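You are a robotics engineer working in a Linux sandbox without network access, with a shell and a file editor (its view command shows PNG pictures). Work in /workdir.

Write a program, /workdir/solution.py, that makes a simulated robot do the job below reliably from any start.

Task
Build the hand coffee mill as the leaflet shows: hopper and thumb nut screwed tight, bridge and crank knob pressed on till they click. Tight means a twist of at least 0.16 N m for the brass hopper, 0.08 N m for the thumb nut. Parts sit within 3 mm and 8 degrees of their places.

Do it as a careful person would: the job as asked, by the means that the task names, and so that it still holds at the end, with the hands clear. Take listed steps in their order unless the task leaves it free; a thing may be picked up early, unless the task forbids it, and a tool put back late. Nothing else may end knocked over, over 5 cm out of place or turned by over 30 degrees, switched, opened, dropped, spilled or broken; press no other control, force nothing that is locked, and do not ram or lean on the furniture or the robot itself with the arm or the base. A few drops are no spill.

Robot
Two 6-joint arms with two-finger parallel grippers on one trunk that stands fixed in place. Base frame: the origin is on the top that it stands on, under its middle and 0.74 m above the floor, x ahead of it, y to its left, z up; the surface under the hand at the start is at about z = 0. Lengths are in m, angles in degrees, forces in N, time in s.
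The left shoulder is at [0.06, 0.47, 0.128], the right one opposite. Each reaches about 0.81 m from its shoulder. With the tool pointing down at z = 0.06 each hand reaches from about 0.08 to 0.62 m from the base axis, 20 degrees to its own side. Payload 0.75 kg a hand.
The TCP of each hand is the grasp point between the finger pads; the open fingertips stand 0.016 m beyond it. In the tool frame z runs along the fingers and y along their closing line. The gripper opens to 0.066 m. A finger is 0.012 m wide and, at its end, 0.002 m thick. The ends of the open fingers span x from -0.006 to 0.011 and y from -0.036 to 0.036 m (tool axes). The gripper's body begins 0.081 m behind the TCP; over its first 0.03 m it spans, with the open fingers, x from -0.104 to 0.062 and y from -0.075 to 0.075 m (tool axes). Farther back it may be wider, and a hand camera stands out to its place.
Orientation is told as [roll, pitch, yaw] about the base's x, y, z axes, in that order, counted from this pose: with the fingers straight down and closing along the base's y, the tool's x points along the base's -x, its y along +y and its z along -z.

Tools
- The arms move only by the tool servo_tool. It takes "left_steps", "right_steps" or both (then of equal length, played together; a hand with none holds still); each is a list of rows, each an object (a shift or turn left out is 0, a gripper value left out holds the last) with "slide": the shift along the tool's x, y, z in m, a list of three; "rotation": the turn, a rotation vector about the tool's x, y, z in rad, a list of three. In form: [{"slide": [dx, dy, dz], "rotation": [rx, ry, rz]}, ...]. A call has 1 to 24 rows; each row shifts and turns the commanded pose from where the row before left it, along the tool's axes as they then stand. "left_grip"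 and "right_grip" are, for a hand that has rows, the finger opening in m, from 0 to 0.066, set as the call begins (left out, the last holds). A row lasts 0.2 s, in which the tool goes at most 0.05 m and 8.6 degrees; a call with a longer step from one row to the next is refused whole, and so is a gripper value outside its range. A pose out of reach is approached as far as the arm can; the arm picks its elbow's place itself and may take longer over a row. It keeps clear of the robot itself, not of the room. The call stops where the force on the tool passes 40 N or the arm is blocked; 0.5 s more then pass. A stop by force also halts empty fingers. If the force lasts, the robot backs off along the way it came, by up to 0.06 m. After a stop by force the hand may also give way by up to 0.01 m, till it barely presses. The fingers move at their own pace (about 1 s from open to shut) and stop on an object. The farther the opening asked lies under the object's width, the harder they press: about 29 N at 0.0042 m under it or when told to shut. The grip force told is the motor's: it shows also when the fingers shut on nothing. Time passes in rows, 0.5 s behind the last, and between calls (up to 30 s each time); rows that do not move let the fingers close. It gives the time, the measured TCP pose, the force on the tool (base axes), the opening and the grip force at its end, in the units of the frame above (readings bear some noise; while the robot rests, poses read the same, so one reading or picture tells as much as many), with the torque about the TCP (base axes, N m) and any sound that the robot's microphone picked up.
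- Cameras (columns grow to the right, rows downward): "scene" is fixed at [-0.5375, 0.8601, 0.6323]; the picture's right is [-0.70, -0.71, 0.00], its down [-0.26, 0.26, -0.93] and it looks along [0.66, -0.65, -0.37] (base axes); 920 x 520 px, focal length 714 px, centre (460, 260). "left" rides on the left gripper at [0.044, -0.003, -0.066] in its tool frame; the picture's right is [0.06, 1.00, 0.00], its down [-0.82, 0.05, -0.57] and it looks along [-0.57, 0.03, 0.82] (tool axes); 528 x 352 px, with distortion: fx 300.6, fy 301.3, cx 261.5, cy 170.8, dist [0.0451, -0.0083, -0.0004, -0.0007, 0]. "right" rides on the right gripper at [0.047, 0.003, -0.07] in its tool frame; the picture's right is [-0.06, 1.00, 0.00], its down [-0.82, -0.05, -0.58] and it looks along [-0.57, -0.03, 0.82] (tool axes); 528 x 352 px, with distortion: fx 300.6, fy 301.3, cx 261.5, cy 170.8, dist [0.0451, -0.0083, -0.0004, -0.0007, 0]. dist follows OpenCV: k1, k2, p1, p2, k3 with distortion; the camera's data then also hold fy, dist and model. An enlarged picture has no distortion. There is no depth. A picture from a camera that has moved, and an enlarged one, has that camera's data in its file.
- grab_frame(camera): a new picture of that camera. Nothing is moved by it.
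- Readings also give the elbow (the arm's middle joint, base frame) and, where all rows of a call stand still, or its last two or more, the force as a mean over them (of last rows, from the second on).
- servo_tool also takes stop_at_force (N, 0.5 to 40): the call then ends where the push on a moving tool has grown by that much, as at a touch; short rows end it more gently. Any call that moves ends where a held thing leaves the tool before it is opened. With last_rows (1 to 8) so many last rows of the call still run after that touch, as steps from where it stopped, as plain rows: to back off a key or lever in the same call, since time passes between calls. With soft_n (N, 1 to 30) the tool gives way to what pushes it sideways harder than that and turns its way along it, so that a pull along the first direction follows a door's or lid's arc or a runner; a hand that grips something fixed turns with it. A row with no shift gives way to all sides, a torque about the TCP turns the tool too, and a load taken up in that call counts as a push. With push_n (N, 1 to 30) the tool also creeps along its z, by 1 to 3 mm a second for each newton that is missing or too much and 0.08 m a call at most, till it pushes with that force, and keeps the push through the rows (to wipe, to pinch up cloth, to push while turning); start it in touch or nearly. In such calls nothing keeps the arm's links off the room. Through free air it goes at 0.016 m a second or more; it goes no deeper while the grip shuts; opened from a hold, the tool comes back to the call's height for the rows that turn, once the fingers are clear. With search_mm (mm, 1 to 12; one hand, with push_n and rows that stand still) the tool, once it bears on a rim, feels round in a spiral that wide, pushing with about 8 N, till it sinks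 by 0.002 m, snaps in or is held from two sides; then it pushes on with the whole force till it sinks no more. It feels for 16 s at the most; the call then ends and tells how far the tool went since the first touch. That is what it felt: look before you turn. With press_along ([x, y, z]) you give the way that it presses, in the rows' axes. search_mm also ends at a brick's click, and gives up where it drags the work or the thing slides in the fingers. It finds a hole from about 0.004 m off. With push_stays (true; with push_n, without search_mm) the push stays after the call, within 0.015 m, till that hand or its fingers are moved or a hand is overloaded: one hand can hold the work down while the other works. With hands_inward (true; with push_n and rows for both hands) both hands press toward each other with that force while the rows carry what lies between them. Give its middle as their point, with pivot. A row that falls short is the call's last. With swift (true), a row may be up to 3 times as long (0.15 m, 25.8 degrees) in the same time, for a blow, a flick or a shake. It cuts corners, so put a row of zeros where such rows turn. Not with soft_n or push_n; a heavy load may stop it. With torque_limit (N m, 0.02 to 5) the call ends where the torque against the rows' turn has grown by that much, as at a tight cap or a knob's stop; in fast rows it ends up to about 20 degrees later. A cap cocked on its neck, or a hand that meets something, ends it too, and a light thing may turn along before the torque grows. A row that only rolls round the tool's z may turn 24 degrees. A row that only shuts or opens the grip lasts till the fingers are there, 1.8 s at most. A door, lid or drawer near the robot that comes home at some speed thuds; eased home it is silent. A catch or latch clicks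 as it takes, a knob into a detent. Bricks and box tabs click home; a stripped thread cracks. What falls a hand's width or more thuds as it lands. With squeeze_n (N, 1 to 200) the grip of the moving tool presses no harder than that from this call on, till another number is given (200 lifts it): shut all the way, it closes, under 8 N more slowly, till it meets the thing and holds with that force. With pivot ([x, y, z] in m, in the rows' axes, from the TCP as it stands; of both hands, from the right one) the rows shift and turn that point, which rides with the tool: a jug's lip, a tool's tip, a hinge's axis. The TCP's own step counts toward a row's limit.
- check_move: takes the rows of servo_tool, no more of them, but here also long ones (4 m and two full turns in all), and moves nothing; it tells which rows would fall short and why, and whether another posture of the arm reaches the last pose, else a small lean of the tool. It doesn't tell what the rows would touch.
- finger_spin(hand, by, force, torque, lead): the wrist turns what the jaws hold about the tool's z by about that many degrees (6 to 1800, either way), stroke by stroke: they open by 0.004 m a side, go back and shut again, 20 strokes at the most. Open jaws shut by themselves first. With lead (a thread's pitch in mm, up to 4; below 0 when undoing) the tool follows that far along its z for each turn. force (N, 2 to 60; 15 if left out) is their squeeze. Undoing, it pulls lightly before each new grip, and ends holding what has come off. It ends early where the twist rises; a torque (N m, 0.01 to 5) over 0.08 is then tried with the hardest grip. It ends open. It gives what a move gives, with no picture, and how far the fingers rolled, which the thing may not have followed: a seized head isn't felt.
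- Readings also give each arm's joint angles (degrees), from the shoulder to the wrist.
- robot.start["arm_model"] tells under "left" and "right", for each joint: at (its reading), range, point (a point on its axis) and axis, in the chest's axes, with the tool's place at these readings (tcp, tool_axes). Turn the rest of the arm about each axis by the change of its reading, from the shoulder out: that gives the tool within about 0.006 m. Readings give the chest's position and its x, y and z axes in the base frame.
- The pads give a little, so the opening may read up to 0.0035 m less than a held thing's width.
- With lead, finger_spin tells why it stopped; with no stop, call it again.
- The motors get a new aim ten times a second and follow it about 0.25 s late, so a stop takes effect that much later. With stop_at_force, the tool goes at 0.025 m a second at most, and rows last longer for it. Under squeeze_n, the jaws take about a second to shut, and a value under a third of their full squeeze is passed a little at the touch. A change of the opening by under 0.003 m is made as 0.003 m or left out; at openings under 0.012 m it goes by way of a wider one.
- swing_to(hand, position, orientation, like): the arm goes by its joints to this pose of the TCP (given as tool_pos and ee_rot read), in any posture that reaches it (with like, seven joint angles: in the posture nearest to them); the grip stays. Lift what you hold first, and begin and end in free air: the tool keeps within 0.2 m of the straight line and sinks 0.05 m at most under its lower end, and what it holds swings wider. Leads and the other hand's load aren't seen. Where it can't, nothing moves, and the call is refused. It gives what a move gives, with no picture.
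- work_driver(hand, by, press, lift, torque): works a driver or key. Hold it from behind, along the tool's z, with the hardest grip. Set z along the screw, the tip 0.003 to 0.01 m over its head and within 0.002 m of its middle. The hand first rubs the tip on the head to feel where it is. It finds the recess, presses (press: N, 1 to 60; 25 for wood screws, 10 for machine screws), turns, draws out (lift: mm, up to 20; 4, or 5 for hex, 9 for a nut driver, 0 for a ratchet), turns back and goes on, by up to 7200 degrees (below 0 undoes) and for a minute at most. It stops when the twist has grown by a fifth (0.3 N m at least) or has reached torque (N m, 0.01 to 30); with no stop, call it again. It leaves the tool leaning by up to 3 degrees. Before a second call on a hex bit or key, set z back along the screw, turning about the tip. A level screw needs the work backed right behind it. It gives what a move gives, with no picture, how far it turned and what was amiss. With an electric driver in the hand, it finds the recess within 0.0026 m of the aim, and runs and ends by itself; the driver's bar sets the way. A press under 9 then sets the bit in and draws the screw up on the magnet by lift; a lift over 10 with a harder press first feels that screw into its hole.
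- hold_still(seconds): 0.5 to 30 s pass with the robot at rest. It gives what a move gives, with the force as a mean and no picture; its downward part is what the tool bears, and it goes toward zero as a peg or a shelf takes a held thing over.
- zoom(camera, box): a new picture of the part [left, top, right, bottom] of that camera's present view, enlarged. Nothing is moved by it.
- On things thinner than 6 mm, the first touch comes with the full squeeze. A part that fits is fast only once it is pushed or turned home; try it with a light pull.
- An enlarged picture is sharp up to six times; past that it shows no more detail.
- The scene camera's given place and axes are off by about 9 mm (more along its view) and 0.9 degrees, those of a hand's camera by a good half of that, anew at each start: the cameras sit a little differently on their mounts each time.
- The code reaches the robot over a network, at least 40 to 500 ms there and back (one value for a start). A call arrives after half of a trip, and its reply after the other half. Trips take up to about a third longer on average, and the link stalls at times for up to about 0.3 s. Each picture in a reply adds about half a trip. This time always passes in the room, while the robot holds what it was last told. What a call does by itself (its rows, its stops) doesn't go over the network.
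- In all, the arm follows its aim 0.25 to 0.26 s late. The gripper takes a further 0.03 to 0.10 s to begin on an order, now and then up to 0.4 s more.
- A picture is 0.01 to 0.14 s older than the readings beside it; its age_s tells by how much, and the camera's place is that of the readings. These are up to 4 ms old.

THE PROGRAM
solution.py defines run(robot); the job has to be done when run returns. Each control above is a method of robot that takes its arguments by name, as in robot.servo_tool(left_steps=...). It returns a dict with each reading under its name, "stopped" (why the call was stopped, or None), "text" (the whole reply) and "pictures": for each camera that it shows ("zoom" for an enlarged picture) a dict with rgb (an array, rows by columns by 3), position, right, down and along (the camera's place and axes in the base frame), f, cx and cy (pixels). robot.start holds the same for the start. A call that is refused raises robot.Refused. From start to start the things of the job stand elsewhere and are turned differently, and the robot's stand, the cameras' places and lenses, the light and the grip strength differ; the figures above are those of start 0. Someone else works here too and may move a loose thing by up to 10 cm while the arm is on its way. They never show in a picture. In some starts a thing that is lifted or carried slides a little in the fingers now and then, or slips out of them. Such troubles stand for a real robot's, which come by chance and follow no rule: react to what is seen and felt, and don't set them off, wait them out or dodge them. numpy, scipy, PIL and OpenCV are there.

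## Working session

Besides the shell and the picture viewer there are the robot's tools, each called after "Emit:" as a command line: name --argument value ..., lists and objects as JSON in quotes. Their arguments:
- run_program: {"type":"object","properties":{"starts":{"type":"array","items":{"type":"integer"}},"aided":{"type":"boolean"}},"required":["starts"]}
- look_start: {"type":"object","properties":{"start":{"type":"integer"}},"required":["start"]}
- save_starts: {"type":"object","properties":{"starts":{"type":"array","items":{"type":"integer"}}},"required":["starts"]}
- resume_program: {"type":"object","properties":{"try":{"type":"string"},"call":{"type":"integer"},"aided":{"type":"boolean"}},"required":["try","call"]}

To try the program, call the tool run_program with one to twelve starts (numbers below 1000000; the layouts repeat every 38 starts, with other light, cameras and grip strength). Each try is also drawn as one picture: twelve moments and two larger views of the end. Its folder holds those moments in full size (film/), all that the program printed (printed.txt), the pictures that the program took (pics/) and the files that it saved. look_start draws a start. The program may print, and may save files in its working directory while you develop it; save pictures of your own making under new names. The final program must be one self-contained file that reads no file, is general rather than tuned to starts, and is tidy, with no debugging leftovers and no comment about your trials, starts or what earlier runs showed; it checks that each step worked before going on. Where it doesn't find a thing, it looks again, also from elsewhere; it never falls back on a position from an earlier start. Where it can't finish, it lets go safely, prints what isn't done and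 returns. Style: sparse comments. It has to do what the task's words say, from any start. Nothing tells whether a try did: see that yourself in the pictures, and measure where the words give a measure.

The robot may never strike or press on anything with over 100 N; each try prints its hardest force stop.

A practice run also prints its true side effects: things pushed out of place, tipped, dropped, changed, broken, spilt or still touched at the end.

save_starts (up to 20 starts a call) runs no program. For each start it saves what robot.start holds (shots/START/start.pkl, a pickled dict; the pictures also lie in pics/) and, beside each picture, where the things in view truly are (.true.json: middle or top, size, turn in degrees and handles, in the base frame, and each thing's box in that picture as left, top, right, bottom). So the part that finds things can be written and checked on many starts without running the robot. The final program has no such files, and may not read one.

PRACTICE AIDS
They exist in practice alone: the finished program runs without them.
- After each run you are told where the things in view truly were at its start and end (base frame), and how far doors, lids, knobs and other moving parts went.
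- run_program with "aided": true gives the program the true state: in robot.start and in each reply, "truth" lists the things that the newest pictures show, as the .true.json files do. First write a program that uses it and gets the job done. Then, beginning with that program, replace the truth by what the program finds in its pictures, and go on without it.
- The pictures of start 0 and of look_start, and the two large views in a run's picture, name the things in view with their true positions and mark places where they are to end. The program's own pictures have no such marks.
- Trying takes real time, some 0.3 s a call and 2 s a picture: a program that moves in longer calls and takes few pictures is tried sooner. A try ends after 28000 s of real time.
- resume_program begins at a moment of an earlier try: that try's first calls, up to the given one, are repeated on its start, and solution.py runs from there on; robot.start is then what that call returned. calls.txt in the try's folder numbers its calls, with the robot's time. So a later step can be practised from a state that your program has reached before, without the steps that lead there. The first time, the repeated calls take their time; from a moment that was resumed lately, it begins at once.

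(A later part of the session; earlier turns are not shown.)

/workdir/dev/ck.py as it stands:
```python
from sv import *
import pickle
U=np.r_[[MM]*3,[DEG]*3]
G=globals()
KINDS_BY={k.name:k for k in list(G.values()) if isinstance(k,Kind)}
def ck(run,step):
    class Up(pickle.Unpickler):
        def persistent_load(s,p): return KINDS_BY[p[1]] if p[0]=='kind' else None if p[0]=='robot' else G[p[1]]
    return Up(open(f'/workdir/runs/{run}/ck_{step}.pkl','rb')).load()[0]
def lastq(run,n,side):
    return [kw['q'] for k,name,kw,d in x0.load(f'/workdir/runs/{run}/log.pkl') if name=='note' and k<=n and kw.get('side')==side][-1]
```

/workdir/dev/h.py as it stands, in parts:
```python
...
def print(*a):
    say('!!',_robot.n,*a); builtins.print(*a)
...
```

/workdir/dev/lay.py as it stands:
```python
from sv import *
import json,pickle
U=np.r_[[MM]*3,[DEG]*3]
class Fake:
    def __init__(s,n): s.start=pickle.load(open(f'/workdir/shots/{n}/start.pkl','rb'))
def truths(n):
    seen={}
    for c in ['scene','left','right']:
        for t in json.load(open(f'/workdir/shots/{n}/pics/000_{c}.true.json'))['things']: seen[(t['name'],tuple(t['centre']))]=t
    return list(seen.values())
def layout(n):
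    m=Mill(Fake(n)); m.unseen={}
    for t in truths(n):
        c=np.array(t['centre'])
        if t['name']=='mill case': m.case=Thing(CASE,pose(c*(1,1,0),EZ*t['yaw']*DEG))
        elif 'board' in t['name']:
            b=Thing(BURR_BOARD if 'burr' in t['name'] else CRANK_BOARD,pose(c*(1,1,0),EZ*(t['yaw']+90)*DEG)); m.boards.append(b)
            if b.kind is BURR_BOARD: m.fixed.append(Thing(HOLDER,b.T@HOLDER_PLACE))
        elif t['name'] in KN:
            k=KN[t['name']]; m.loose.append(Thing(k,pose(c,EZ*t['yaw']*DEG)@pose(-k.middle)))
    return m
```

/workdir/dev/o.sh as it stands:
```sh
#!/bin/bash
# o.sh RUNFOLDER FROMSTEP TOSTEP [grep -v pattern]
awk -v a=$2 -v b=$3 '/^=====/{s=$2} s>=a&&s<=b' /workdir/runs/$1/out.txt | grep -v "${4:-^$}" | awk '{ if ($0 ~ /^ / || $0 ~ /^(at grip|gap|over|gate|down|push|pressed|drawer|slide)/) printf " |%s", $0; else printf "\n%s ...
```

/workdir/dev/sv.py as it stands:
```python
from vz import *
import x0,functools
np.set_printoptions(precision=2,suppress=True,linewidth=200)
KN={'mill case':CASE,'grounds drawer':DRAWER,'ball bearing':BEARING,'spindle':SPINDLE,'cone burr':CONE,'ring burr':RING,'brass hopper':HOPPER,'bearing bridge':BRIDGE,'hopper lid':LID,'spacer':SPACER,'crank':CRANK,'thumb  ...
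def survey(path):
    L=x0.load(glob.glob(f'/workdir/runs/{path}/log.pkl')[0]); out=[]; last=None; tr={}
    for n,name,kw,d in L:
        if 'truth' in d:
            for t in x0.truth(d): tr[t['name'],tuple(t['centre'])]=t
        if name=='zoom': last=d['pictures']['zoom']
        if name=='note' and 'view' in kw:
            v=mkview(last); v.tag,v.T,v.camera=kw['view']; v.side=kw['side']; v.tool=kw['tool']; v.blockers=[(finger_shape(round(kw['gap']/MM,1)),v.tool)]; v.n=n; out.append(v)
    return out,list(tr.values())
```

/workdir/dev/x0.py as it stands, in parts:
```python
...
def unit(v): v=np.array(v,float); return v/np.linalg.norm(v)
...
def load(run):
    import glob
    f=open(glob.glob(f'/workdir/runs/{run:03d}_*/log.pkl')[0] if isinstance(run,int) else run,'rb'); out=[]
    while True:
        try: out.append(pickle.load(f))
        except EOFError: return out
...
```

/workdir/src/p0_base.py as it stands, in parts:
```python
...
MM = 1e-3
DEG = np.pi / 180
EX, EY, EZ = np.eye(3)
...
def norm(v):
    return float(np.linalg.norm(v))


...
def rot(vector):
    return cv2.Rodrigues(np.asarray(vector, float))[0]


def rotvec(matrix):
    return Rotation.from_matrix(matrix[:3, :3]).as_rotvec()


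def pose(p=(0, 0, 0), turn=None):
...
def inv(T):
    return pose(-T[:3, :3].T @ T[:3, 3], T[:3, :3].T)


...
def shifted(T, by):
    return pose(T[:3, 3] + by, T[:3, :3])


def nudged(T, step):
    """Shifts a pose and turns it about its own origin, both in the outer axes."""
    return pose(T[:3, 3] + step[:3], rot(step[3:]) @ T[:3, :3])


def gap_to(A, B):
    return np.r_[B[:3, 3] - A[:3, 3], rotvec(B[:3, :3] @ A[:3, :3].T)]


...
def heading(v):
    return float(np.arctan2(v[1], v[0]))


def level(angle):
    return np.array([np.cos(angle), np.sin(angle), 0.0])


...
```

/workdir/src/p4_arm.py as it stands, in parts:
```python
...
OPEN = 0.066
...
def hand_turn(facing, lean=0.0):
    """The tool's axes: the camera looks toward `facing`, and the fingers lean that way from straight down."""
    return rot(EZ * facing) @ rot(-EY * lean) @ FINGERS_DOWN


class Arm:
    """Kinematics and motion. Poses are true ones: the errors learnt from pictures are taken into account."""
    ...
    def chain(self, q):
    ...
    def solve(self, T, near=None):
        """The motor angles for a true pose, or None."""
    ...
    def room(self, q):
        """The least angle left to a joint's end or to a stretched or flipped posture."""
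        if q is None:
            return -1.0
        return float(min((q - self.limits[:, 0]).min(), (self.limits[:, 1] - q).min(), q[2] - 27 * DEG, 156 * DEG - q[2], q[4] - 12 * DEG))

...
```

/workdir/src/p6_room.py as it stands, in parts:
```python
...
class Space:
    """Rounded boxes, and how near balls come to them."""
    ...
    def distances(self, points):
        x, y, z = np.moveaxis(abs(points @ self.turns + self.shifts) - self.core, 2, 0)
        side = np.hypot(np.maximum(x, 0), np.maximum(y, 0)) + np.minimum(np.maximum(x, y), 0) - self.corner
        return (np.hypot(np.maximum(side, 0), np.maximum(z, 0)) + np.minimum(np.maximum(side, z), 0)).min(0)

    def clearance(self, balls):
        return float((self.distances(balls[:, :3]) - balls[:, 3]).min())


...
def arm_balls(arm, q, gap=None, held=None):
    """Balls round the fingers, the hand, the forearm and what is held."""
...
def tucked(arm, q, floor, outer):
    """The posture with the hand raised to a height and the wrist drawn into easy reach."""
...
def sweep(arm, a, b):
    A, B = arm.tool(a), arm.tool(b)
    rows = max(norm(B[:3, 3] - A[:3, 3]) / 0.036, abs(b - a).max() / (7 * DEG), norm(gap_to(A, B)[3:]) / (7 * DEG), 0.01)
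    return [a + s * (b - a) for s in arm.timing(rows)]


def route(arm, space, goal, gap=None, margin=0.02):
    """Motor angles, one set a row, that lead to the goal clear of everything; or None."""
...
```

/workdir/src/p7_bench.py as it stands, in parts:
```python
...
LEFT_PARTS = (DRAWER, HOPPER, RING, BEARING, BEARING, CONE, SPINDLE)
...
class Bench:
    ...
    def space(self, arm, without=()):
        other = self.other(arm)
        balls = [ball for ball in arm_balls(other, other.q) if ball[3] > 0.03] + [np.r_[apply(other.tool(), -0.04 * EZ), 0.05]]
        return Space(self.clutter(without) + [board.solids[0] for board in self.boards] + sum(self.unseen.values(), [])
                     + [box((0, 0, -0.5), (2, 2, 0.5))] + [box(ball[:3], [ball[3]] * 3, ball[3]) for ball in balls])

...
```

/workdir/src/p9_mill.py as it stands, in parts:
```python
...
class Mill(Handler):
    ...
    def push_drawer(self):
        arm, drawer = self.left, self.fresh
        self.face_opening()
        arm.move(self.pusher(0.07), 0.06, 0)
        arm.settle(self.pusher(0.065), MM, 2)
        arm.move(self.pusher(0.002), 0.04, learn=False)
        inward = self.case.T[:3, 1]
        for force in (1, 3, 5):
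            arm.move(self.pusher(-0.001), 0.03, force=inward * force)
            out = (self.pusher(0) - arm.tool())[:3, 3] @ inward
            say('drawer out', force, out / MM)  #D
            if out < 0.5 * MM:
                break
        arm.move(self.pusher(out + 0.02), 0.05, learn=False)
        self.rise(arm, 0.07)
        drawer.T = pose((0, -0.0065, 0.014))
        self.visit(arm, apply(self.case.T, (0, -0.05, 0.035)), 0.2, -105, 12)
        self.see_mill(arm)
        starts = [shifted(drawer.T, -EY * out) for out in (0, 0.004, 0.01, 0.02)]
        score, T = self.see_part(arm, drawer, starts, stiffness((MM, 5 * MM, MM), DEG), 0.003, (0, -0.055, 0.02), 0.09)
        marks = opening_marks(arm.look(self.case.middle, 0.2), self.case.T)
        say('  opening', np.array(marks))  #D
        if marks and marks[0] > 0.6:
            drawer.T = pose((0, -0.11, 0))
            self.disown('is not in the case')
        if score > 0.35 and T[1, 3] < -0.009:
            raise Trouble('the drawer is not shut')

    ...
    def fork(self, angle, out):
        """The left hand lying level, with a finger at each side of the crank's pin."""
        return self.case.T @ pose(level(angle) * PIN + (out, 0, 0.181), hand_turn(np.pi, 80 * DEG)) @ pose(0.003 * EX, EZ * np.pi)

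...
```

```bash
cd /workdir/dev; cat > t13.py <<'E'
from ck import *
for run,n in [('042_start62',720),('042_start44',896),('042_start44',730),('042_start63',None)][:3]:
    m=ck(run,14); arm=m.left; arm.q=lastq(run,n,'left'); arm.gap=OPEN
    m.right.q=m.right.solve(pose((0.33,-0.39,0.26),hand_turn(0.3)))
    goal=arm.solve(m.fork(-1.8*DEG,0.047)); sp=m.space(arm)
    print(run,(arm.q/DEG).round(),(goal/DEG).round(),[sp.clearance(arm_balls(arm,q,0.03))/MM for q in (arm.q,goal)])
    b=arm_balls(arm,goal,0.03); d=sp.distances(b[:,:3])-b[:,3]; print(b[np.argsort(d)[:3]]/MM,np.sort(d)[:3]/MM)
    p=route(arm,sp,goal,0.03); print(p and len(p))
    print([round(sp.clearance(arm_balls(arm,q,0.03))/MM) for q in sweep(arm,arm.q,goal)])
    print([None if q is None else (q/DEG).round() for q in [tucked(arm,goal,f,0.6) for f in (0.08,0.24,0.29)]])
E
python3 t13.py
```

```text
042_start62 [74. -4. 96.  1. 74.  1.] [ 54. -15. 152. 135.  46.  30.] [21.47530199247151, 25.228419802524854]
[[171.86 108.39 181.1    0.  ]
 [171.81 109.02 177.49   0.  ]
 [171.91 107.75 184.71   0.  ]] [25.23 25.38 25.61]
None
[21, 23, 30, 37, 42, 47, 52, 46, 41, 35, 29, 26, 27, 27, 28, 32, 40, 47, 47, 39, 32, 25, 17, 11, 18, 24, 25]
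[array([ 54.,   5., 129., 133.,  44.,  33.]), array([ 54.,  -3., 124., 120.,  37.,  49.]), array([ 54.,  -7., 118., 106.,  33.,  66.])]
042_start44 [74. -3. 96.  3. 75.  3.] [ 46. -12. 148. 123.  54.  39.] [17.508850616472518, 25.30058118176913]
[[180.45 108.57 182.54   0.  ]
 [180.47 109.23 178.93   0.  ]
 [180.43 107.92 186.15   0.  ]] [25.3  25.45 25.68]
47
[18, 23, 29, 34, 39, 45, 51, 43, 36, 32, 28, 28, 28, 32, 40, 46, 39, 34, 29, 26, 22, 17, 11, 17, 24, 25]
[array([ 46.,   4., 129., 120.,  53.,  42.]), array([ 46.,  -3., 124., 110.,  48.,  58.]), array([ 46.,  -8., 118., 100.,  46.,  72.])]
042_start44 [73. -3. 95.  2. 75.  3.] [ 46. -12. 148. 123.  54.  39.] [17.83342688299293, 25.30058118176913]
[[180.45 108.57 182.54   0.  ]
 [180.47 109.23 178.93   0.  ]
 [180.43 107.92 186.15   0.  ]] [25.3  25.45 25.68]
47
[17, 19, 26, 31, 36, 42, 49, 48, 40, 35, 32, 31, 31, 34, 40, 46, 39, 33, 28, 25, 21, 16, 11, 17, 24, 25]
[array([ 46.,   4., 129., 120.,  53.,  42.]), array([ 46.,  -3., 124., 110.,  48.,  58.]), array([ 46.,  -8., 118., 100.,  46.,  72.])]
```

```bash
cd /workdir; for r in runs/042_start* runs/041_start14; do for s in 4 5 9 10; do awk -v a=$s '/^=====/{s=$2} s==a' $r/out.txt | grep -E "^(push|pressed|!!)" | awk -v r=${r##*start} -v s=$s 'BEGIN{printf "%s s%s:",r,s} /^push/{ if ($2>=21) printf " %s/%.1f/%.0f%s",$2,$3,$4,$5?"*":""} /^pressed/{printf " P"} /^!!/{printf " !"} END{print ""}'; done; done | grep "/" | cut -c1-260
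```

```text
38 s4: 21/0.2/23 P
38 s5: 21/10.8/16 21/9.3/19 21/6.7/15 21/4.0/16 21/1.2/15 21/-2.0/15 21/-4.4/16 21/-5.7/15 21/-5.7/20 21/0.3/20 P
38 s9: 21/1.2/23* P
38 s10: 21/13.9/21 21/6.9/18 21/6.7/18 28/0.5/23 28/0.5/26 P
39 s4: 21/-0.0/22 P
39 s5: 21/13.0/17 21/12.5/17 28/11.3/22 33/1.0/20 33/-3.9/27 ! ! ! ! ! ! !
44 s4: 21/0.2/24 P
44 s5: 21/-0.7/13 21/-1.1/22 21/0.6/18 P
44 s9: 21/-0.7/22* P
44 s10: 21/3.8/16 21/3.3/20 28/2.9/26 33/2.6/34 P 21/0.5/22 P
47 s4: 21/0.1/22 P
47 s5: 21/6.7/13 21/3.7/16 21/-0.6/20 21/-1.8/19 21/-1.8/20 21/-0.2/21 P
47 s9: 21/0.4/24* P
47 s10: 21/16.1/17 21/16.0/24 28/5.4/21 28/0.5/22 28/0.5/25 P
54 s4: 21/0.2/21 P
54 s5: 21/15.6/19 21/14.4/18 28/4.4/22 28/0.8/20 28/-2.1/22 28/-2.5/29 21/1.0/17 21/1.0/18 28/1.0/28 ! 21/0.7/20 P
54 s9: 21/0.2/17* P
54 s10: 21/6.0/15 21/3.3/18 21/3.3/25 28/0.8/28 28/0.7/31 P
58 s4: 21/-0.2/23 P
58 s5: 21/2.6/15 21/1.1/20 21/-6.7/16 21/-8.4/20 21/0.7/24 P
58 s9: 21/-0.3/18* P
58 s10: 21/9.5/14 21/9.1/18 28/3.3/21 28/3.1/26 33/2.9/34 P 21/2.7/20 28/2.4/30 ! 21/0.4/19 P
62 s4: 21/0.1/21 P
62 s5: 21/8.5/13 21/3.6/14 21/-1.0/15 21/-2.9/18 21/-3.0/24 21/0.6/18 P
62 s9: 21/0.6/25* P
62 s10: 21/15.6/18 21/12.8/17 21/5.1/14 21/5.0/18 28/3.3/30 ! 21/3.1/22 28/2.9/34 P 21/0.7/19 21/0.7/20 P
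63 s4: 21/-0.1/23 P
63 s5: 21/14.3/17 21/3.9/9 21/-1.9/14 21/-3.3/19 21/-3.7/21 21/0.4/20 P
63 s9: 21/0.5/19* P
63 s10: 21/5.0/19 21/4.8/21 28/2.9/26 28/2.7/28 ! 21/-0.1/20 P
71 s4: 21/0.3/21 P
71 s5: 21/12.1/14 21/3.9/18 21/1.4/18 21/-2.9/13 21/-3.1/20 21/0.4/21 P
71 s9: 21/-0.7/21* P
71 s10: ! 21/0.5/13 21/0.3/22 P
14 s4: 21/0.4/25 P
14 s5: 21/1.1/21 21/-2.5/18 21/-5.1/17 21/-5.1/23 21/0.4/24 P
14 s9: 21/0.0/22* P
14 s10: 21/3.3/19 21/3.3/18 28/3.1/25 33/3.0/30 38/0.5/39 ! 21/0.3/22 P
```

```bash
cd /workdir; for r in runs/042_start* runs/041_start*; do echo -n "${r##*start}: "; awk '/^=====/{s=$2} s==3' $r/out.txt | grep -E "^(drawer out|!!| built| see#[0-9]* mill|TRUE)" | sed 's/drawer out/o/; s/ built#[0-9]* drawer/ D/; s/ see#[0-9]* mill/ M/; s/TRUE case/C/; s/t0 z[0-9.]*//g' | tr '\n' '|' | sed 's/  */ /g' | cut -c1-420; echo; done
```

```text
38:  M 0.86 201 [-0.46 -0.13 0.48 -0.27 0.27 -0.30]| M 0.80 203 [-0.04 0.11 -0.18 -0.01 -0.02 0.14]|o 1 -0.61| M 0.74 374 [0.14 -0.22 0.04 0.04 -0.03 0.16]| D 0.51 71 [-1.7 -1.0 -0.1 -0.2 -0.1 0.6]|C [189.0 5.0] y91 | drawer [16.0 1.0] y91 |

39:  M 0.89 149 [-0.55 -0.18 0.27 -0.05 0.24 -0.13]| M 0.82 178 [0.19 0.05 -0.18 -0.02 -0.01 0.09]|o 1 -0.013| M 0.77 368 [0.17 0.21 -0.14 0.08 -0.07 0.15]| D 0.50 68 [-2.6 -1.9 -0.0 -0.1 -0.1 1.4]|C [200.0 7.0] y87 | drawer [17.0 -1.0] y87 |

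43:  M 0.82 286 [-0.10 0.92 0.15 0.08 -0.09 0.07]| M 0.79 291 [0.17 -0.11 0.14 0.00 0.04 0.04]|o 1 0.90|o 3 0.96|o 5 -6.4| M 0.76 372 [-8.2 -1.5 0.0 0.0 -0.1 -1.1]|!! 242 Trouble: the mill was not where it had been.| M 0.82 314 [0.16 0.17 -0.16 0.12 -0.11 0.09]|o 1 2.42|o 3 1.31|o 5 -11.2| M 0.78 365 [-13.4 -1.8 0.5 0.0 0.0 -1.3]|!! 258 Trouble: the mill was not where it had been.| M 0.81 291 [0.07 0.09 -0.96 0.02 -0.07 

44:  M 0.84 290 [-0.76 0.23 0.31 -0.20 0.11 -0.07]| M 0.77 318 [-0.23 0.04 -0.01 0.01 -0.01 0.06]|o 1 1.61|o 3 -0.163| M 0.77 368 [-1.6 -0.1 -0.4 0.0 -0.0 0.0]| D 0.54 72 [-1.6 -1.5 -0.0 -0.1 -0.1 0.8]|C [189.0 2.0] y90 | drawer [16.0 -1.0] y90 |

45:  M 0.86 238 [-0.57 0.16 -0.33 0.02 0.04 0.11]|!! 163 Trouble: the left arm fell short.| M 0.89 167 [-0.04 0.05 0.05 0.02 0.07 0.03]|!! 179 Trouble: the left arm fell short.| M 0.88 131 [-0.12 -0.06 0.18 -0.01 0.01 0.00]|!! 195 Trouble: the left arm fell short.| M 0.89 131 [0.17 -0.15 -0.18 -0.03 0.00 0.03]|!! 209 Trouble: the left arm fell short.|C [195.0 2.0] y85 |!! 212 Not done from the drawer|

47:  M 0.84 312 [0.04 -0.64 0.31 -0.05 0.33 0.03]| M 0.80 327 [-0.13 0.13 0.26 0.03 -0.03 -0.01]|o 1 -0.95| M 0.79 370 [-0.12 -0.17 -0.31 -0.01 -0.00 -0.03]| D 0.55 73 [0.90 0.45 1.14 0.07 0.28 -0.28]|C [197.0 4.0] y96 | drawer [16.0 2.0] y96 |

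54:  M 0.84 167 [-0.55 0.09 0.31 -0.14 0.26 -0.23]| M 0.76 202 [-0.09 0.23 0.08 -0.00 -0.02 0.04]|o 1 -0.62| M 0.69 369 [-0.04 -0.23 -0.33 -0.03 0.02 0.18]| D 0.52 72 [-1.7 -1.3 0.1 -0.2 0.0 1.0]|C [195.0 14.0] y92 | drawer [16.0 0.0] y92 |

58:  M 0.80 328 [-1.3 0.4 1.3 -0.3 0.2 0.1]| M 0.77 347 [0.42 -0.47 -0.52 -0.11 -0.08 -0.04]|o 1 1.59|o 3 0.35| M 0.75 369 [-1.3 0.6 -0.3 0.2 -0.0 0.2]| D 0.60 81 [0.76 0.70 0.65 0.21 0.32 -0.30]|C [196.0 2.0] y88 | drawer [16.0 0.0] y88 |

62:  M 0.83 287 [0.01 -0.15 0.82 0.07 0.27 0.13]| M 0.78 312 [-0.15 -0.14 -0.37 0.02 0.03 -0.05]|o 1 -0.233| M 0.78 371 [-0.09 -0.21 -0.08 -0.04 -0.09 -0.01]| D 0.50 73 [0.19 0.21 0.41 -0.11 0.42 0.13]|C [192.0 1.0] y95 | drawer [16.0 2.0] y95 |

63:  M 0.87 253 [-0.31 0.17 0.26 0.01 0.08 -0.01]| M 0.82 291 [0.04 0.12 -0.24 -0.00 -0.03 0.01]|o 1 0.98|o 3 0.82|o 5 -6.5| M 0.80 369 [-7.3 -0.2 0.0 0.0 -0.1 -0.5]|!! 203 Trouble: the mill was not where it had been.| M 0.85 263 [-0.10 0.24 -0.10 0.01 0.08 0.06]|o 1 0.97|o 3 0.93|o 5 -8.0| M 0.81 370 [-9.0 0.1 0.1 0.0 -0.1 -0.8]|!! 219 Trouble: the mill was not where it had been.| M 0.85 279 [-0.43 0.35 0.05 -0.02 0.07 

65:  M 0.91 175 [0.16 0.22 0.01 0.04 0.12 0.13]|!! 202 Trouble: the drawer cannot be gripped where it lies.| M 0.89 223 [0.22 -0.06 0.21 0.01 -0.05 -0.02]|!! 211 Trouble: the drawer cannot be gripped where it lies.| M 0.89 223 [0.06 0.03 -0.02 0.01 0.01 -0.01]|!! 220 Trouble: the drawer cannot be gripped where it lies.| M 0.90 189 [-0.13 0.03 0.08 -0.02 0.04 0.01]|!! 229 Trouble: the drawer cannot be gripped where it lie

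71:  M 0.80 313 [-0.30 0.27 0.15 0.05 0.16 0.11]| M 0.76 317 [-0.09 -0.12 0.05 -0.02 0.00 -0.01]|o 1 0.80|o 3 0.86|o 5 -5.2| M 0.75 371 [-6.3 -0.7 0.1 -0.0 -0.1 -1.1]|!! 312 Trouble: the mill was not where it had been.| M 0.78 322 [-0.03 0.29 0.21 0.04 0.15 0.09]|o 1 1.74|o 3 0.30| M 0.74 369 [-1.25 -0.16 0.07 -0.07 -0.05 0.15]| D 0.50 62 [-2.1 -0.9 0.1 -0.2 0.2 0.7]|C [194.0 -3.0] y84 | drawer [17.0 -1.0] y84 |

14:  M 0.86 231 [0.06 -0.53 0.68 0.03 0.20 0.07]| M 0.77 283 [-0.04 -0.11 -0.08 -0.02 0.00 0.00]|o 1 -0.46| M 0.76 371 [-0.11 0.26 -0.05 0.13 -0.05 0.07]| D 0.46 50 [-2.0 -1.4 -0.0 0.0 0.1 0.5]|C [202.0 0.0] y85 | drawer [17.0 -2.0] y85 |

2:  M 0.85 269 [-0.53 0.08 0.49 -0.16 0.19 0.02]| M 0.79 303 [-0.04 -0.14 0.09 -0.01 -0.03 0.01]|o 1 0.85|o 3 -1.34| M 0.77 363 [-2.0 -0.2 -0.3 0.0 -0.1 -0.1]| D 0.51 73 [0.10 0.32 0.27 -0.04 0.38 -0.16]|C [197.0 -4.0] y93 | drawer [17.0 2.0] y93 |

25:  M 0.89 181 [0.02 0.05 0.12 0.01 0.09 -0.01]| M 0.83 181 [-0.38 0.14 -0.03 -0.00 0.03 -0.01]|o 1 1.74|o 3 -1.15| M 0.77 371 [-2.5 0.5 0.0 0.1 -0.1 0.5]| D 0.53 79 [-2.4 -1.5 0.0 -0.1 -0.2 1.2]|C [188.0 4.0] y87 | drawer [16.0 -1.0] y87 |

7: 
```

```bash
cd /workdir; W=900 dev/o.sh 042_start45 3 3 | head -8; cd dev; python3 - <<'E'
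from ck import *
L=x0.load('/workdir/runs/042_start45/log.pkl')
for n,name,kw,d in L:
    if n==163 and name!='note': print(d['text'][:900])
m=ck('042_start45',3); print([(t.kind.name,(t.middle/MM).round(),round(heading(t.T[:3,0])/DEG)) for t in m.loose if t.kind in LEFT_PARTS]); print(m.left.pivots, m.left.q0/DEG)
import glob
for r in sorted(glob.glob('/workdir/runs/04[12]_*')):
    L=x0.load(r+'/log.pkl'); rows=[(d[s+'_joint angles'],d[s+'_tool_pos'],s) for n,name,kw,d in L if name=='servo_tool' for s in ('left','right') if s+'_steps' in kw and s+'_joint angles' in d]
    rows.sort(key=lambda r:-r[0][3]); print(r[-8:],rows[0])
E
```

```text
===== 3 the drawer call 151 t 408 | see#153 mill 0.86 238 [-0.57 0.16 -0.33 0.02 0.04 0.11] | see#156 drawer 0.79 | knob ends [1.00 0.00] | see#158 drawer 0.77 | knob ends [1.00 0.00]
examined drawer 0.77 0.37 2 drawer [209.4 366.5 27.2] 10.7
grip drawer 12.1 (0.00 0.066 [41.6 -35.3 152.2 -11.9 54.4 -68.2]) | see#161 drawer 0.72 185 [0.4 -0.2 0.5 0.7 -1.4 0.5]
!! 163 Trouble: the left arm fell short. | see#167 mill 0.89 167 [-0.04 0.05 0.05 0.02 0.07 0.03] | see#170 drawer 0.76 | knob ends [1.00 0.00] | see#172 drawer 0.74 | knob ends [1.00 0.00]
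examined drawer 0.74 0.36 2 drawer [209.5 366.7 27.2] 10.4
grip drawer 15.9 (0.00 0.066 [43.4 -34.6 152.1 -11.0 53.5 -67.2]) | see#175 drawer 0.68 148 [0.7 0.5 1.5 2.2 -1.6 1.0]
!! 179 Trouble: the left arm fell short. | see#183 mill 0.88 131 [-0.12 -0.06 0.18 -0.01 0.01 0.00] | see#186 drawer 0.77 | knob ends [1.00 0.00] | see#188 drawer 0.73 | knob ends [1.00 0.00]
time: 367.2
left_tool_pos: [0.2152, 0.3761, 0.0609]
left_ee_rot: [12.9, 7.5, -114.9]
left_ft_force: [1.0, -2.3, 4.7]
left_torque: [0.13, 0.2, 0.1]
left_finger_gap: 0.0655
left_gripper_force: 0.0
left_joint angles: [43.3, -32.6, 0.0, 154.6, -14.7, 48.9, -63.6]
left_elbow: [-0.0211, 0.5469, 0.4131]
left hand out of reach, approached as far as the arm can: row 4 (row 4: the arm would meet the robot's body; short by 0.007 m and 0.0 degrees)
right_tool_pos: [0.3224, -0.3937, 0.2608]
right_ee_rot: [0.4, 2.5, 16.6]
right_ft_force: [0.0, 0.6, 0.0]
right_torque: [-0.02, -0.04, -0.08]
right_finger_gap: 0.0661
right_gripper_force: 0.0
right_joint angles: [16.0, -14.4, 0.0, 99.2, 0.3, 97.6, -0.6]
right_elbow: [0.0441, -0.4753, 0.4331]
left joints allow a turn about the tool's z of: [10.0, 0.0]
chest position: [0.0001, -0.0002, 0.1279]
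chest axes: [[1.0, 0.0, 0.0], [0.0, 1.0, 0.0], [0.0, 0.0, 1.0]]
[('cone burr', array([322., 133.,  19.]), 0), ('bearing', array([134., 126.,   4.]), 0), ('bearing', array([176., 144.,   4.]), -120), ('ring burr', array([453., 167.,  22.]), 0), ('hopper', array([508., 401.,  36.]), 39), ('drawer', array([211., 366.,  27.]), 162), ('spindle', array([443., 348.,  74.]), 1)]
[[0.06 0.47 0.08]
 [0.06 0.47 0.13]
 [0.14 0.32 0.38]
 [0.24 0.15 0.44]
 [0.28 0.07 0.47]
 [0.28 0.07 0.37]] [ 61.02  22.63  50.12   0.01 108.45  60.57]
_start14 ([84.5, -17.8, 0.0, 153.4, -1.1, 43.1, -3.7], [0.0796, -0.291, 0.0181], 'right')
1_start2 ([122.1, -19.1, 0.0, 154.6, -60.1, 55.8, 120.6], [0.081, -0.2343, 0.0794], 'right')
_start25 ([56.3, -11.2, 0.0, 141.4, -8.4, 47.4, -123.9], [0.2104, 0.2831, 0.042], 'left')
1_start7 ([35.8, -42.4, 0.0, 142.7, -3.3, 83.4, -5.2], [0.1672, 0.4068, 0.1372], 'left')
_start38 ([69.4, -18.6, 0.0, 153.5, 0.9, 45.8, -7.0], [0.1183, -0.309, 0.0201], 'right')
_start39 ([24.9, -23.7, 0.0, 150.8, -1.0, 52.8, -28.1], [0.2187, 0.3994, 0.0461], 'left')
_start43 ([36.2, -15.3, 0.0, 144.4, 0.5, 51.0, 114.0], [0.2294, 0.3444, 0.0441], 'left')
_start44 ([57.4, -13.7, 0.0, 149.0, -15.0, 40.2, -4.5], [0.2045, -0.3058, 0.0245], 'right')
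_start45 ([43.3, -32.6, 0.0, 154.7, -14.7, 48.8, -63.6], [0.2152, 0.3761, 0.0606], 'left')
_start47 ([36.0, -18.6, 0.0, 154.1, -2.3, 40.9, 37.6], [0.2111, -0.3663, 0.0178], 'right')
_start54 ([37.8, -14.0, 0.0, 147.0, 0.7, 46.5, -3.9], [0.2218, -0.342, 0.0292], 'right')
_start58 ([27.5, -19.6, 0.0, 154.1, -3.4, 45.6, -2.9], [0.2139, 0.3992, 0.0208], 'left')
_start62 ([52.7, -15.6, 0.0, 151.7, -5.1, 44.1, 6.1], [0.1814, -0.331, 0.0176], 'right')
_start63 ([45.8, -10.0, 0.0, 148.0, 112.1, 58.8, 40.5], [0.1727, 0.1271, 0.1772], 'left')
_start65 ([11.9, -33.8, 0.0, 142.9, 1.4, 85.8, -0.6], [0.1713, -0.4416, 0.1195], 'right')
_start71 ([57.0, -17.4, 0.0, 155.1, -29.2, 47.8, 56.1], [0.2101, -0.3714, 0.0244], 'right')
```

```bash
cd /workdir; cat src/p0_base.py src/p1_shape.py src/p2_parts.py src/p3_fit.py src/p4_arm.py > solution.py; cat >> solution.py <<'E'

import pickle
def run(robot):
    arm=Arm(robot,'left'); rng=np.random.default_rng(1); out=[]
    foot=arm.shoulder*(1,1,0)
    while len(out)<330:
        az=rng.uniform(-95,10)*DEG; z=rng.choice([0.02,0.03,0.05,0.09,0.15]); facing=az+rng.uniform(-170,170)*DEG; lean=rng.choice([0,0,8,-8,16,-16,30,-30,50,-50])*DEG
        R=rot(rng.normal(0,0.08,3))@hand_turn(facing,lean)
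        A=pose(foot+level(az)*0.33+z*EZ,R); B=pose(foot+level(az)*0.10+z*EZ,R)
        q=arm.solve(A)
        if arm.room(q)<8*DEG: continue
        path=[arm.chain(arm.q+(q-arm.q)*s)[0] for s in np.linspace(0,1,7)]+[B]
        path[0]=arm.aim
        rows=[{'slide':(inv(a)@b)[:3,3].tolist(),'rotation':rotvec(inv(a)@b).tolist()} for a,b in zip(path,path[1:])]
        try: r=robot.check_move(left_steps=rows); t=r['text']
        except robot.Refused as e: t='refused '+str(e)
        out.append((A,B,q,t))
        if len(out)<4: print(t)
    pickle.dump(out,open('map.pkl','wb'))
E
```

```text
(no output)
```

Emit:
run_program --starts '[0]'

```text
start 0: the program ran to its end; ended at 107 s after 330 calls; force stops 0; side effects: none; picture: runs/043_start0/film.png
truly, at the start (base frame, m): mill case middle [0.451, -0.039, 0.045], turned 0.0 degrees; grounds drawer middle [0.138, 0.158, 0.02], turned 17.0 degrees; ball bearing middle [0.28, 0.37, 0.013], turned 20.0 degrees; spindle middle [0.445, 0.345, 0.074], turned -90.0 degrees; cone burr middle [0.337, 0.302, 0.019], turned -173.0 degrees; ring burr middle [0.513, 0.279, 0.019], turned 57.0 degrees; hopper lid middle [0.302, -0.317, 0.015], turned 101.0 degrees; spacer middle [0.116, -0.31, 0.004], turned -56.0 degrees; crank middle [0.362, -0.243, 0.024], turned 169.0 degrees; brass hopper middle [0.462, 0.177, 0.04], turned -147.0 degrees; bearing bridge middle [0.146, -0.218, 0.007], turned -60.0 degrees; thumb nut middle [0.456, -0.146, 0.012], turned 2.0 degrees; crank knob middle [0.458, -0.212, 0.025], turned -98.0 degrees; burr board middle [0.36, 0.26, 0.017], turned -90.0 degrees; crank board middle [0.36, -0.29, 0.008], turned -90.0 degrees; mill leaflet middle [0.63, -0.275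, 0.133], turned -90.0 degrees
truly, at the end (base frame, m): mill case middle [0.451, -0.039, 0.045], turned 0.0 degrees; grounds drawer middle [0.138, 0.158, 0.02], turned 17.0 degrees; ball bearing middle [0.28, 0.37, 0.013], turned 20.0 degrees; spindle middle [0.445, 0.345, 0.074], turned -90.0 degrees; cone burr middle [0.337, 0.302, 0.019], turned -173.0 degrees; ring burr middle [0.513, 0.279, 0.019], turned 57.0 degrees; hopper lid middle [0.302, -0.317, 0.015], turned 101.0 degrees; spacer middle [0.116, -0.31, 0.004], turned -56.0 degrees; crank middle [0.362, -0.243, 0.024], turned 169.0 degrees; brass hopper middle [0.462, 0.177, 0.04], turned -147.0 degrees; bearing bridge middle [0.146, -0.218, 0.007], turned -60.0 degrees; thumb nut middle [0.456, -0.146, 0.012], turned 2.0 degrees; crank knob middle [0.458, -0.212, 0.025], turned -98.0 degrees; burr board middle [0.36, 0.26, 0.017], turned -90.0 degrees; crank board middle [0.36, -0.29, 0.008], turned -90.0 degrees; mill leaflet middle [0.63, -0.275, 0.133], turned -90.0 degrees
left hand would fall short: row 7 (row 7: the arm would meet the robot's body; short by 0.057 m and 0.0 degrees; no clear posture reaches the last pose from here)
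left hand would fall short: row 7 (row 7: the arm would meet the robot's body; short by 0.067 m and 0.0 degrees; no clear posture reaches the last pose from here)
left hand would fall short: row 7 (row 7: the arm would meet the robot's body; short by 0.052 m and 0.0 degrees; no clear posture reaches the last pose from here)
```

```bash
cd /workdir/dev; cat > t14.py <<'E'
from lay import *
import re,collections
m=layout(0); arm=m.left; out=pickle.load(open('/workdir/runs/043_start0/map.pkl','rb'))
print(collections.Counter(re.sub(r'[\d.]+','#',t)[:110] for *_,t in out).most_common(6))
foot=arm.shoulder*(1,1,0); rows=[]
sp=Space(m.room)
for A,B,q,t in out:
    g=re.search(r"row 7 \(row 7: the arm would meet the robot's body; short by ([\d.]+) m and 0.0",t)
    if not g: continue
    T=shifted(B,unit((A-B)[:3,3])*float(g[1])); 
    for s in np.linspace(0,1,6): q=arm.solve(nudged(A,gap_to(A,T)*s),q) if q is not None else None
    if q is None: continue
    b=arm_balls(arm,q,OPEN)[:-5]; _,_,pv=arm.chain(q)
    rad=np.hypot(*(b[:,:2]-foot[:2]).T)-b[:,3]; k=rad.argmin()
    up=unit(pv[2]-pv[1]); d=b[:,:3]-pv[1]; al=np.clip(d@up,0,0.3); ua=np.linalg.norm(d-al[:,None]*up,axis=1)-b[:,3]
    rows.append(np.r_[q[2]/DEG,q[4]/DEG,q[1]/DEG,sp.clearance(b)/MM,rad[k]/MM,b[k,2]/MM,ua.min()/MM,al[ua.argmin()]/MM,arm.room(q)/DEG,norm((T[:3,3]-foot)[:2])/MM])
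rows=np.array(rows); pickle.dump(rows,open('/tmp/rows.pkl','wb')); print(len(rows))
ok=rows[rows[:,8]>0]; ok=ok[np.argsort(-ok[:,3])]; print(len(ok)); np.set_printoptions(precision=0); print('elbow wrist sh clear rad z upper along room r'); print(ok[:28]); print(ok[28::8])
E
python3 t14.py
```

```text
[("left hand would fall short: row # (row #: the arm would meet the robot's body; short by # m and # degrees; no ", 263), ('every row is in reach', 65), ('left hand would fall short: row # (row #: joint # at its end (# is at the shoulder); short by # m and # degree', 1), ("left hand would fall short: row #, # (row #: the arm would meet the robot's body; short by # m and # degrees; ", 1)]
263
202
elbow wrist sh clear rad z upper along room r
[[138.  83. -14.  47. 117.  84. 122.   0.  18. 148.]
 [134.  93.   0.  47. 117.  78. 107. 117.   5. 149.]
 [136.  94.   3.  43. 113.  94. 113.  25.  18. 152.]
 [132.  96.   2.  41. 111.  91. 117.   0.  24. 134.]
 [135.  89.  -6.  40. 110.  89. 115.   0.  21. 148.]
 [152.  51. -15.  37. 107. 115. 108.   0.   4. 190.]
 [141.  76. -21.  36. 106. 142. 107.   0.  15. 157.]
 [139.  90.  -3.  34. 104. 122. 104.  19.  16. 147.]
 [156.  64.  -4.  34. 107.  87. 111.  15.   0. 216.]
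 [155.  49. -10.  34. 116.  88. 120.   6.   1. 220.]
 [150.  53.  -7.  34. 114. 105. 116.   0.   6. 196.]
 [152.  51. -26.  33. 103. 138. 103.   0.   4. 176.]
 [154.  49. -10.  33. 105.  93. 110.   0.   2. 198.]
 [151.  52.  -8.  33. 116.  98. 119.   0.   5. 196.]
 [151.  63.   0.  31. 113. 108. 114.   3.   5. 199.]
 [155.  38. -20.  30. 100. 108. 102.   0.   1. 189.]
 [152.  54. -11.  30. 108. 109. 108.   0.   4. 192.]
 [150.  56. -24.  30.  99. 187. 102.   0.   6. 171.]
 [151.  51. -18.  29. 105. 127. 105.   0.   5. 174.]
 [145.  72. -28.  29.  91. 198. 101.   0.  11. 152.]
 [146.  77. -26.  29.  59. 207.  75.  59.   8. 140.]
 [154.  42. -20.  29. 106. 114. 107.   0.   2. 179.]
 [155.  42. -22.  29.  99. 112. 100.   0.   1. 191.]
 [152.  26. -14.  29.  99. 123.  99.   0.   4. 242.]
 [154.  45. -20.  29.  99. 115.  99.   0.   2. 189.]
 [143.  79. -18.  28.  98. 148.  99.   0.  13. 155.]
 [151.  62. -16.  28.  98. 142.  99.   5.   5. 176.]
 [154.  43. -22.  28. 105. 119. 105.   0.   2. 187.]]
[[152.  49. -14.  28. 104. 111. 105.   0.   4. 183.]
 [142.  88.  -7.  26.  96. 129.  96.   8.  14. 145.]
 [151.  66.   5.  25. 113.  72. 117.   9.   5. 203.]
 [150.  64.   5.  24. 114.  98. 117.   4.   6. 195.]
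 [156.  55. -20.  23.  93. 117.  93.   0.   0. 193.]
 [142.  74.  -4.  21. 106. 178. 100.  63.   7. 161.]
 [154.  43. -16.  20. 104. 103. 106.   0.   2. 194.]
 [154.  43. -22.  18. 103. 153. 104.   0.   2. 185.]
 [153.  54. -17.  17. 100. 103. 102.   0.   3. 147.]
 [147.  71. -30.  16.  84. 185.  91.   0.   9. 156.]
 [151.  48. -15.  16. 104. 118. 104.   0.   5. 179.]
 [145.  64. -16.  15. 110. 152. 110.   0.  11. 168.]
 [152.  45. -16.  14. 109. 117. 109.   0.   4. 184.]
 [154.  50. -18.  13.  98. 124.  98.   0.   2. 179.]
 [154.  56. -30.  11.  91. 146.  92.   0.   2. 150.]
 [146.  74. -30.   9.  77. 193.  82.   0.  10. 139.]
 [147.  63.  -4.   7. 108.  68. 115.   2.   9. 156.]
 [154.  62. -29.   5.  75. 131.  75.   0.   2. 128.]
 [149.  74. -37.   2.  69. 171.  79.   2.   7. 123.]
 [146.  68.  -8.  -2. 108.  21. 112.   0.  10. 134.]
 [155.  66. -41.  -7.  56. 168.  67.   1.   1. 153.]
 [153.  99. -46. -12.  18. 219.  49.  21.   3. 124.]]
```

```bash
cd /workdir; for r in runs/042_start63 runs/042_start71 runs/041_start14; do for s in 8 14; do echo -n "${r##*start} s$s: "; awk -v a=$s '/^=====/{s=$2} s==a' $r/out.txt | grep -E "^(stroke|  twist|!!|pressed)" | awk '/^stroke/{printf " [%s %s q%s %s i%s]",$2,substr($3,1,1),$4,$5,$7} /twist/{printf " %s",$3} /^!!/{printf " !"} /^pressed/{printf " P%s",$4}'; echo; done; done; for r in runs/042_start{38,44,47,54,58,62}; do echo -n "${r##*start}: "; awk '/^=====/{s=$2} s==8' $r/out.txt | grep -E "^(stroke|  twist|!!|pressed)" | awk '/^stroke/{printf " [%s %s q%s %s i%s]",$2,substr($3,1,1),$4,$5,$7} /twist/{printf " %s",$3} /^!!/{printf " !"}'; echo; done; for r in 38 47; do W=600 dev/o.sh 042_start$r 13 13 | head -7; done
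```

```text
63 s8:  [0 F q-159.5 0.116 i0.115] [1 F q-159.7 0.148 i0.092] [2 T q61.5 -0.32 i0.044] 0.36 0.38
63 s14:  [0 F q159.5 0.109 i0.133] [1 F q159.8 0.099 i0.080] [2 F q159.6 0.115 i0.118] [3 F q159.8 0.131 i0.097] [4 F q159.9 0.112 i0.105] [5 F q160.0 0.110 i0.135] [6 F q160.0 0.210 i0.118] [7 T q-139.3 -0.141 i0.099] 0.179 0.210 0.208 0.180 0.208 0.202 0.159 0.140 0.159 0.139 0.156 0.218 0.25 P-0.89
71 s8:  [0 F q-159.8 0.175 i0.160] [1 F q-159.5 0.145 i0.141] [2 T q75.7 -0.46 i0.169] 0.238 0.29 0.32 0.40 0.48
71 s14:  [0 F q159.7 0.119 i0.133] [1 F q159.5 0.175 i0.125] [2 F q159.0 0.168 i0.137] [3 F q159.4 0.132 i0.133] [4 F q160.2 0.139 i0.122] [5 F q159.8 0.124 i0.147] [6 F q159.5 0.34 i0.140] P-0.84
14 s8:  [0 F q-159.7 0.127 i[-0.0] [1 F q-159.8 0.103 i[0.6] [2 T q76.9 -0.43 i[1.5] 0.44
14 s14:  [0 F q159.7 0.109 i[-1.6] [1 F q159.1 0.116 i[-1.3] [2 F q159.6 0.106 i[-1.2] [3 F q159.3 0.133 i[-1.4] [4 F q159.6 0.107 i[-1.3] [5 F q159.8 0.143 i[-1.5] [6 F q160.1 0.247 i[-1.8] [7 T q-132.1 -0.100 i[2.8] 0.074 0.146 0.153 0.116 0.110 0.143 0.145 0.072 0.084 0.106 0.126 0.128 0.161 0.204 P-0.66
38:  ! [0 F q-160.0 0.133 i0.076] [1 F q-159.9 0.116 i0.098] [2 T q72.2 -0.38 i0.094] 0.37 0.42
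44:  ! [0 F q-159.7 0.127 i0.104] [1 F q-159.7 0.104 i0.065] [2 T q86.7 -0.33 i0.118] 0.37 0.41
47:  [0 F q-159.6 0.149 i0.109] [1 F q-159.5 0.196 i0.129] [2 T q77.2 -0.38 i0.109] 0.80
54:  [0 F q-159.6 0.093 i0.098] [1 F q-159.8 0.134 i0.101] [2 T q82.4 -0.41 i0.049] 0.34 0.39
58:  [0 F q-159.9 0.146 i0.118] [1 F q-159.6 0.133 i0.123] [2 T q86.6 -0.41 i0.098] 0.40
62:  [0 F q-159.6 0.146 i0.112] [1 F q-159.5 0.168 i0.119] [2 T q75.3 -0.42 i0.141] 0.39 0.47

===== 13 the crank call 704 t 1511 | see#706 crank 0.73 | see#708 crank 0.70 
examined crank 0.70 0.53 2 crank [367.5 -243.1 21.2] 28.3
grip crank 8.4 (0.00 0.022 [44.3 30.3 82.6 -16.4 90.9 58.4]) | see#710 crank 0.81 89 [-1.9 0.8 -1.8 -0.4 1.6 -1.5] |at grip [-0.41 0.34 -0.32] |gap 10.9 | held#720 crank 0.88 42 [-2.6 2.2 2.0 1.2 4.5 -2.4] | see#723 mill 0.77 208 [-1.7 0.9 -0.1 0 0.3 -0.1] | held#724 crank 0.88 42 [0.03 0.82 0.74 -0.08 -0.11 -0.09] | built#725 spindle 0.00 [0.00 0.00 0.00 0.00 0.00 0.00] |over 0.189 [0.1 0.1 3.8 0.2 0.0 0] |gate 0.189 0 3.3 | see#735 mill 0.76 205 [0.51 0.10 -0.26 0.14 -0.12 -0.19] | held#736 crank 0.91 42 [-0.1 0.5 2.4 -5.8 -0.3 -0.3] | built#737 spindle 0.00 [0.00 0.00 0.00 0.00 0.00 0.00] |
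!! 782 Trouble: the crank does not go on.
!! 783 Trouble: there is no place to put the crank down.
try crank 0.53 [208.3 73.3 27.7] | see#829 crank 0.76 | see#831 crank 0.34 | see#833 crank 0.42 

===== 13 the crank call 603 t 1173 | see#605 crank 0.84 | see#607 crank 0.75 
examined crank 0.75 0.50 2 crank [318.4 -371.9 23.2] 0.96
grip crank 16.3 (0.00 0.022 [18.1 -4.8 129.4 -2.0 51.6 82.2]) | see#609 crank 0.88 79 [0.5 0.5 1.3 0.0 0 0.9] |at grip [-0.22 0.25 0.39] |gap 10.6 | held#619 crank 0.91 45 [-1.3 2.6 4.0 4.5 2.4 -0.8] | see#622 mill 0.72 234 [-0.13 1.09 -0.04 -0.28 0.16 -0.27] | held#623 crank 0.92 44 [0.07 0.78 0.78 0.26 -0.11 0.02] | built#624 spindle 0.00 [0.00 0.00 0.00 0.00 0.00 0.00] |over 0.189 [-0.6 0.3 3.7 0.2 -0.2 0.1] |gate 0.189 0 1.71 | see#634 mill 0.78 239 [0.32 0.67 -0.26 -0.10 -0.23 0.10] | held#635 crank 0.91 43 [0.1 0.7 3.7 -7.7 -0.7 0.2] | built#636 spindle 0.00 [0.00 0.00 0.00 0.00 0.00 0.0
!! 655 Trouble: a pose is out of reach of the right arm.
!! 656 Trouble: there is no place to put the crank down.
try crank 0.32 [242.3 -150.8 15.2]
```

```bash
cd /workdir; for r in runs/042_start{44,62,63,71} runs/041_start14; do echo -n "${r##*start}: "; awk '/^=====/{s=$2} s==13' $r/out.txt | grep -E "^(gate|down|push|!!|pressed| held| built)" | awk '/^gate/{printf " g%s.%s=%s",substr($2,4,2),$3,$4} /^down/{printf " d%s",$3} /^push/{printf " p%s/%s",$2,$3} /^!!/{printf " !"} /^pressed/{printf " P%s",$3} /^ held/{printf " h(%s,%s)",$3,$9} /^ built/{printf " b(%s %s)",$2,$3}'; echo; done; grep -l -i "crack" runs/04*/calls.txt | head; cd dev; python3 - <<'E'
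import x0,glob,re,collections
c=collections.Counter()
for r in sorted(glob.glob('/workdir/runs/042_*')):
    for n,name,kw,d in x0.load(r+'/log.pkl'):
        for l in d.get('text','').split('\n'):
            if 'heard' in l or 'stopped' in l or 'left the' in l: c[re.sub(r'[-\d.]+','#',l)[:150]]+=1
for k,v in c.most_common(): print(v,k)
E
```

```text
44:  h(0.70,0.75) h(0.63,1.9) b(spindle 0.67) g89.0=-8.0 g78.0=-0.87 g78.1=-0.72 g78.2=-7.5 d1.62 p7/0.77 p7/0.57 p14/0.54 p21/0.38 P0.38
62:  h(0.71,0.32) h(0.70,0.54) b(spindle 0.65) g89.0=-3.9 g78.0=-3.3 g78.1=-1.18 g78.2=-2.21 g78.3=-1.30 g78.4=-3.5 d0.87 p7/0.75 p7/0.75 p14/0.64 p21/0.67 P0.67
63:  h(0.67,-0.50) h(0.71,-0.38) b(spindle 0.75) g89.0=-6.0 g78.0=0.077 g78.1=-4.3 d2.28 p7/0.51 p7/0.36 p14/0.28 p21/0.075 P0.075
71:  h(0.71,-0.13) h(0.73,-0.31) b(spindle 0.70) g89.0=-4.0 g78.0=-4.2 d0.76 p7/0.098 p7/0.088 p14/0.36 p21/0.35 P0.35
14:  h(0.64,-2.3) h(0.70,-0.84) h(0.77,0.12) b(spindle 0.72) g89.0=-5.5 g78.0=-4.9 d0.97 p7/0.76 p7/0.65 p14/0.51 p21/0.48 P0.48
10 stopped in row # (left hand): the force on the tool passed its limit at # N (the readings are from after the stop); the commanded pose is now the meas
10 heard: snap
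8 stopped in row # (left hand): the torque grew by the amount asked; the commanded pose is now the measured one
3 stopped in row # (left hand): the held thing left the tool; the commanded pose is now the measured one
1 stopped in row # (right hand): the held thing left the tool; the commanded pose is now the measured one
1 stopped in row # (right hand): the torque grew by the amount asked; the commanded pose is now the measured one
```

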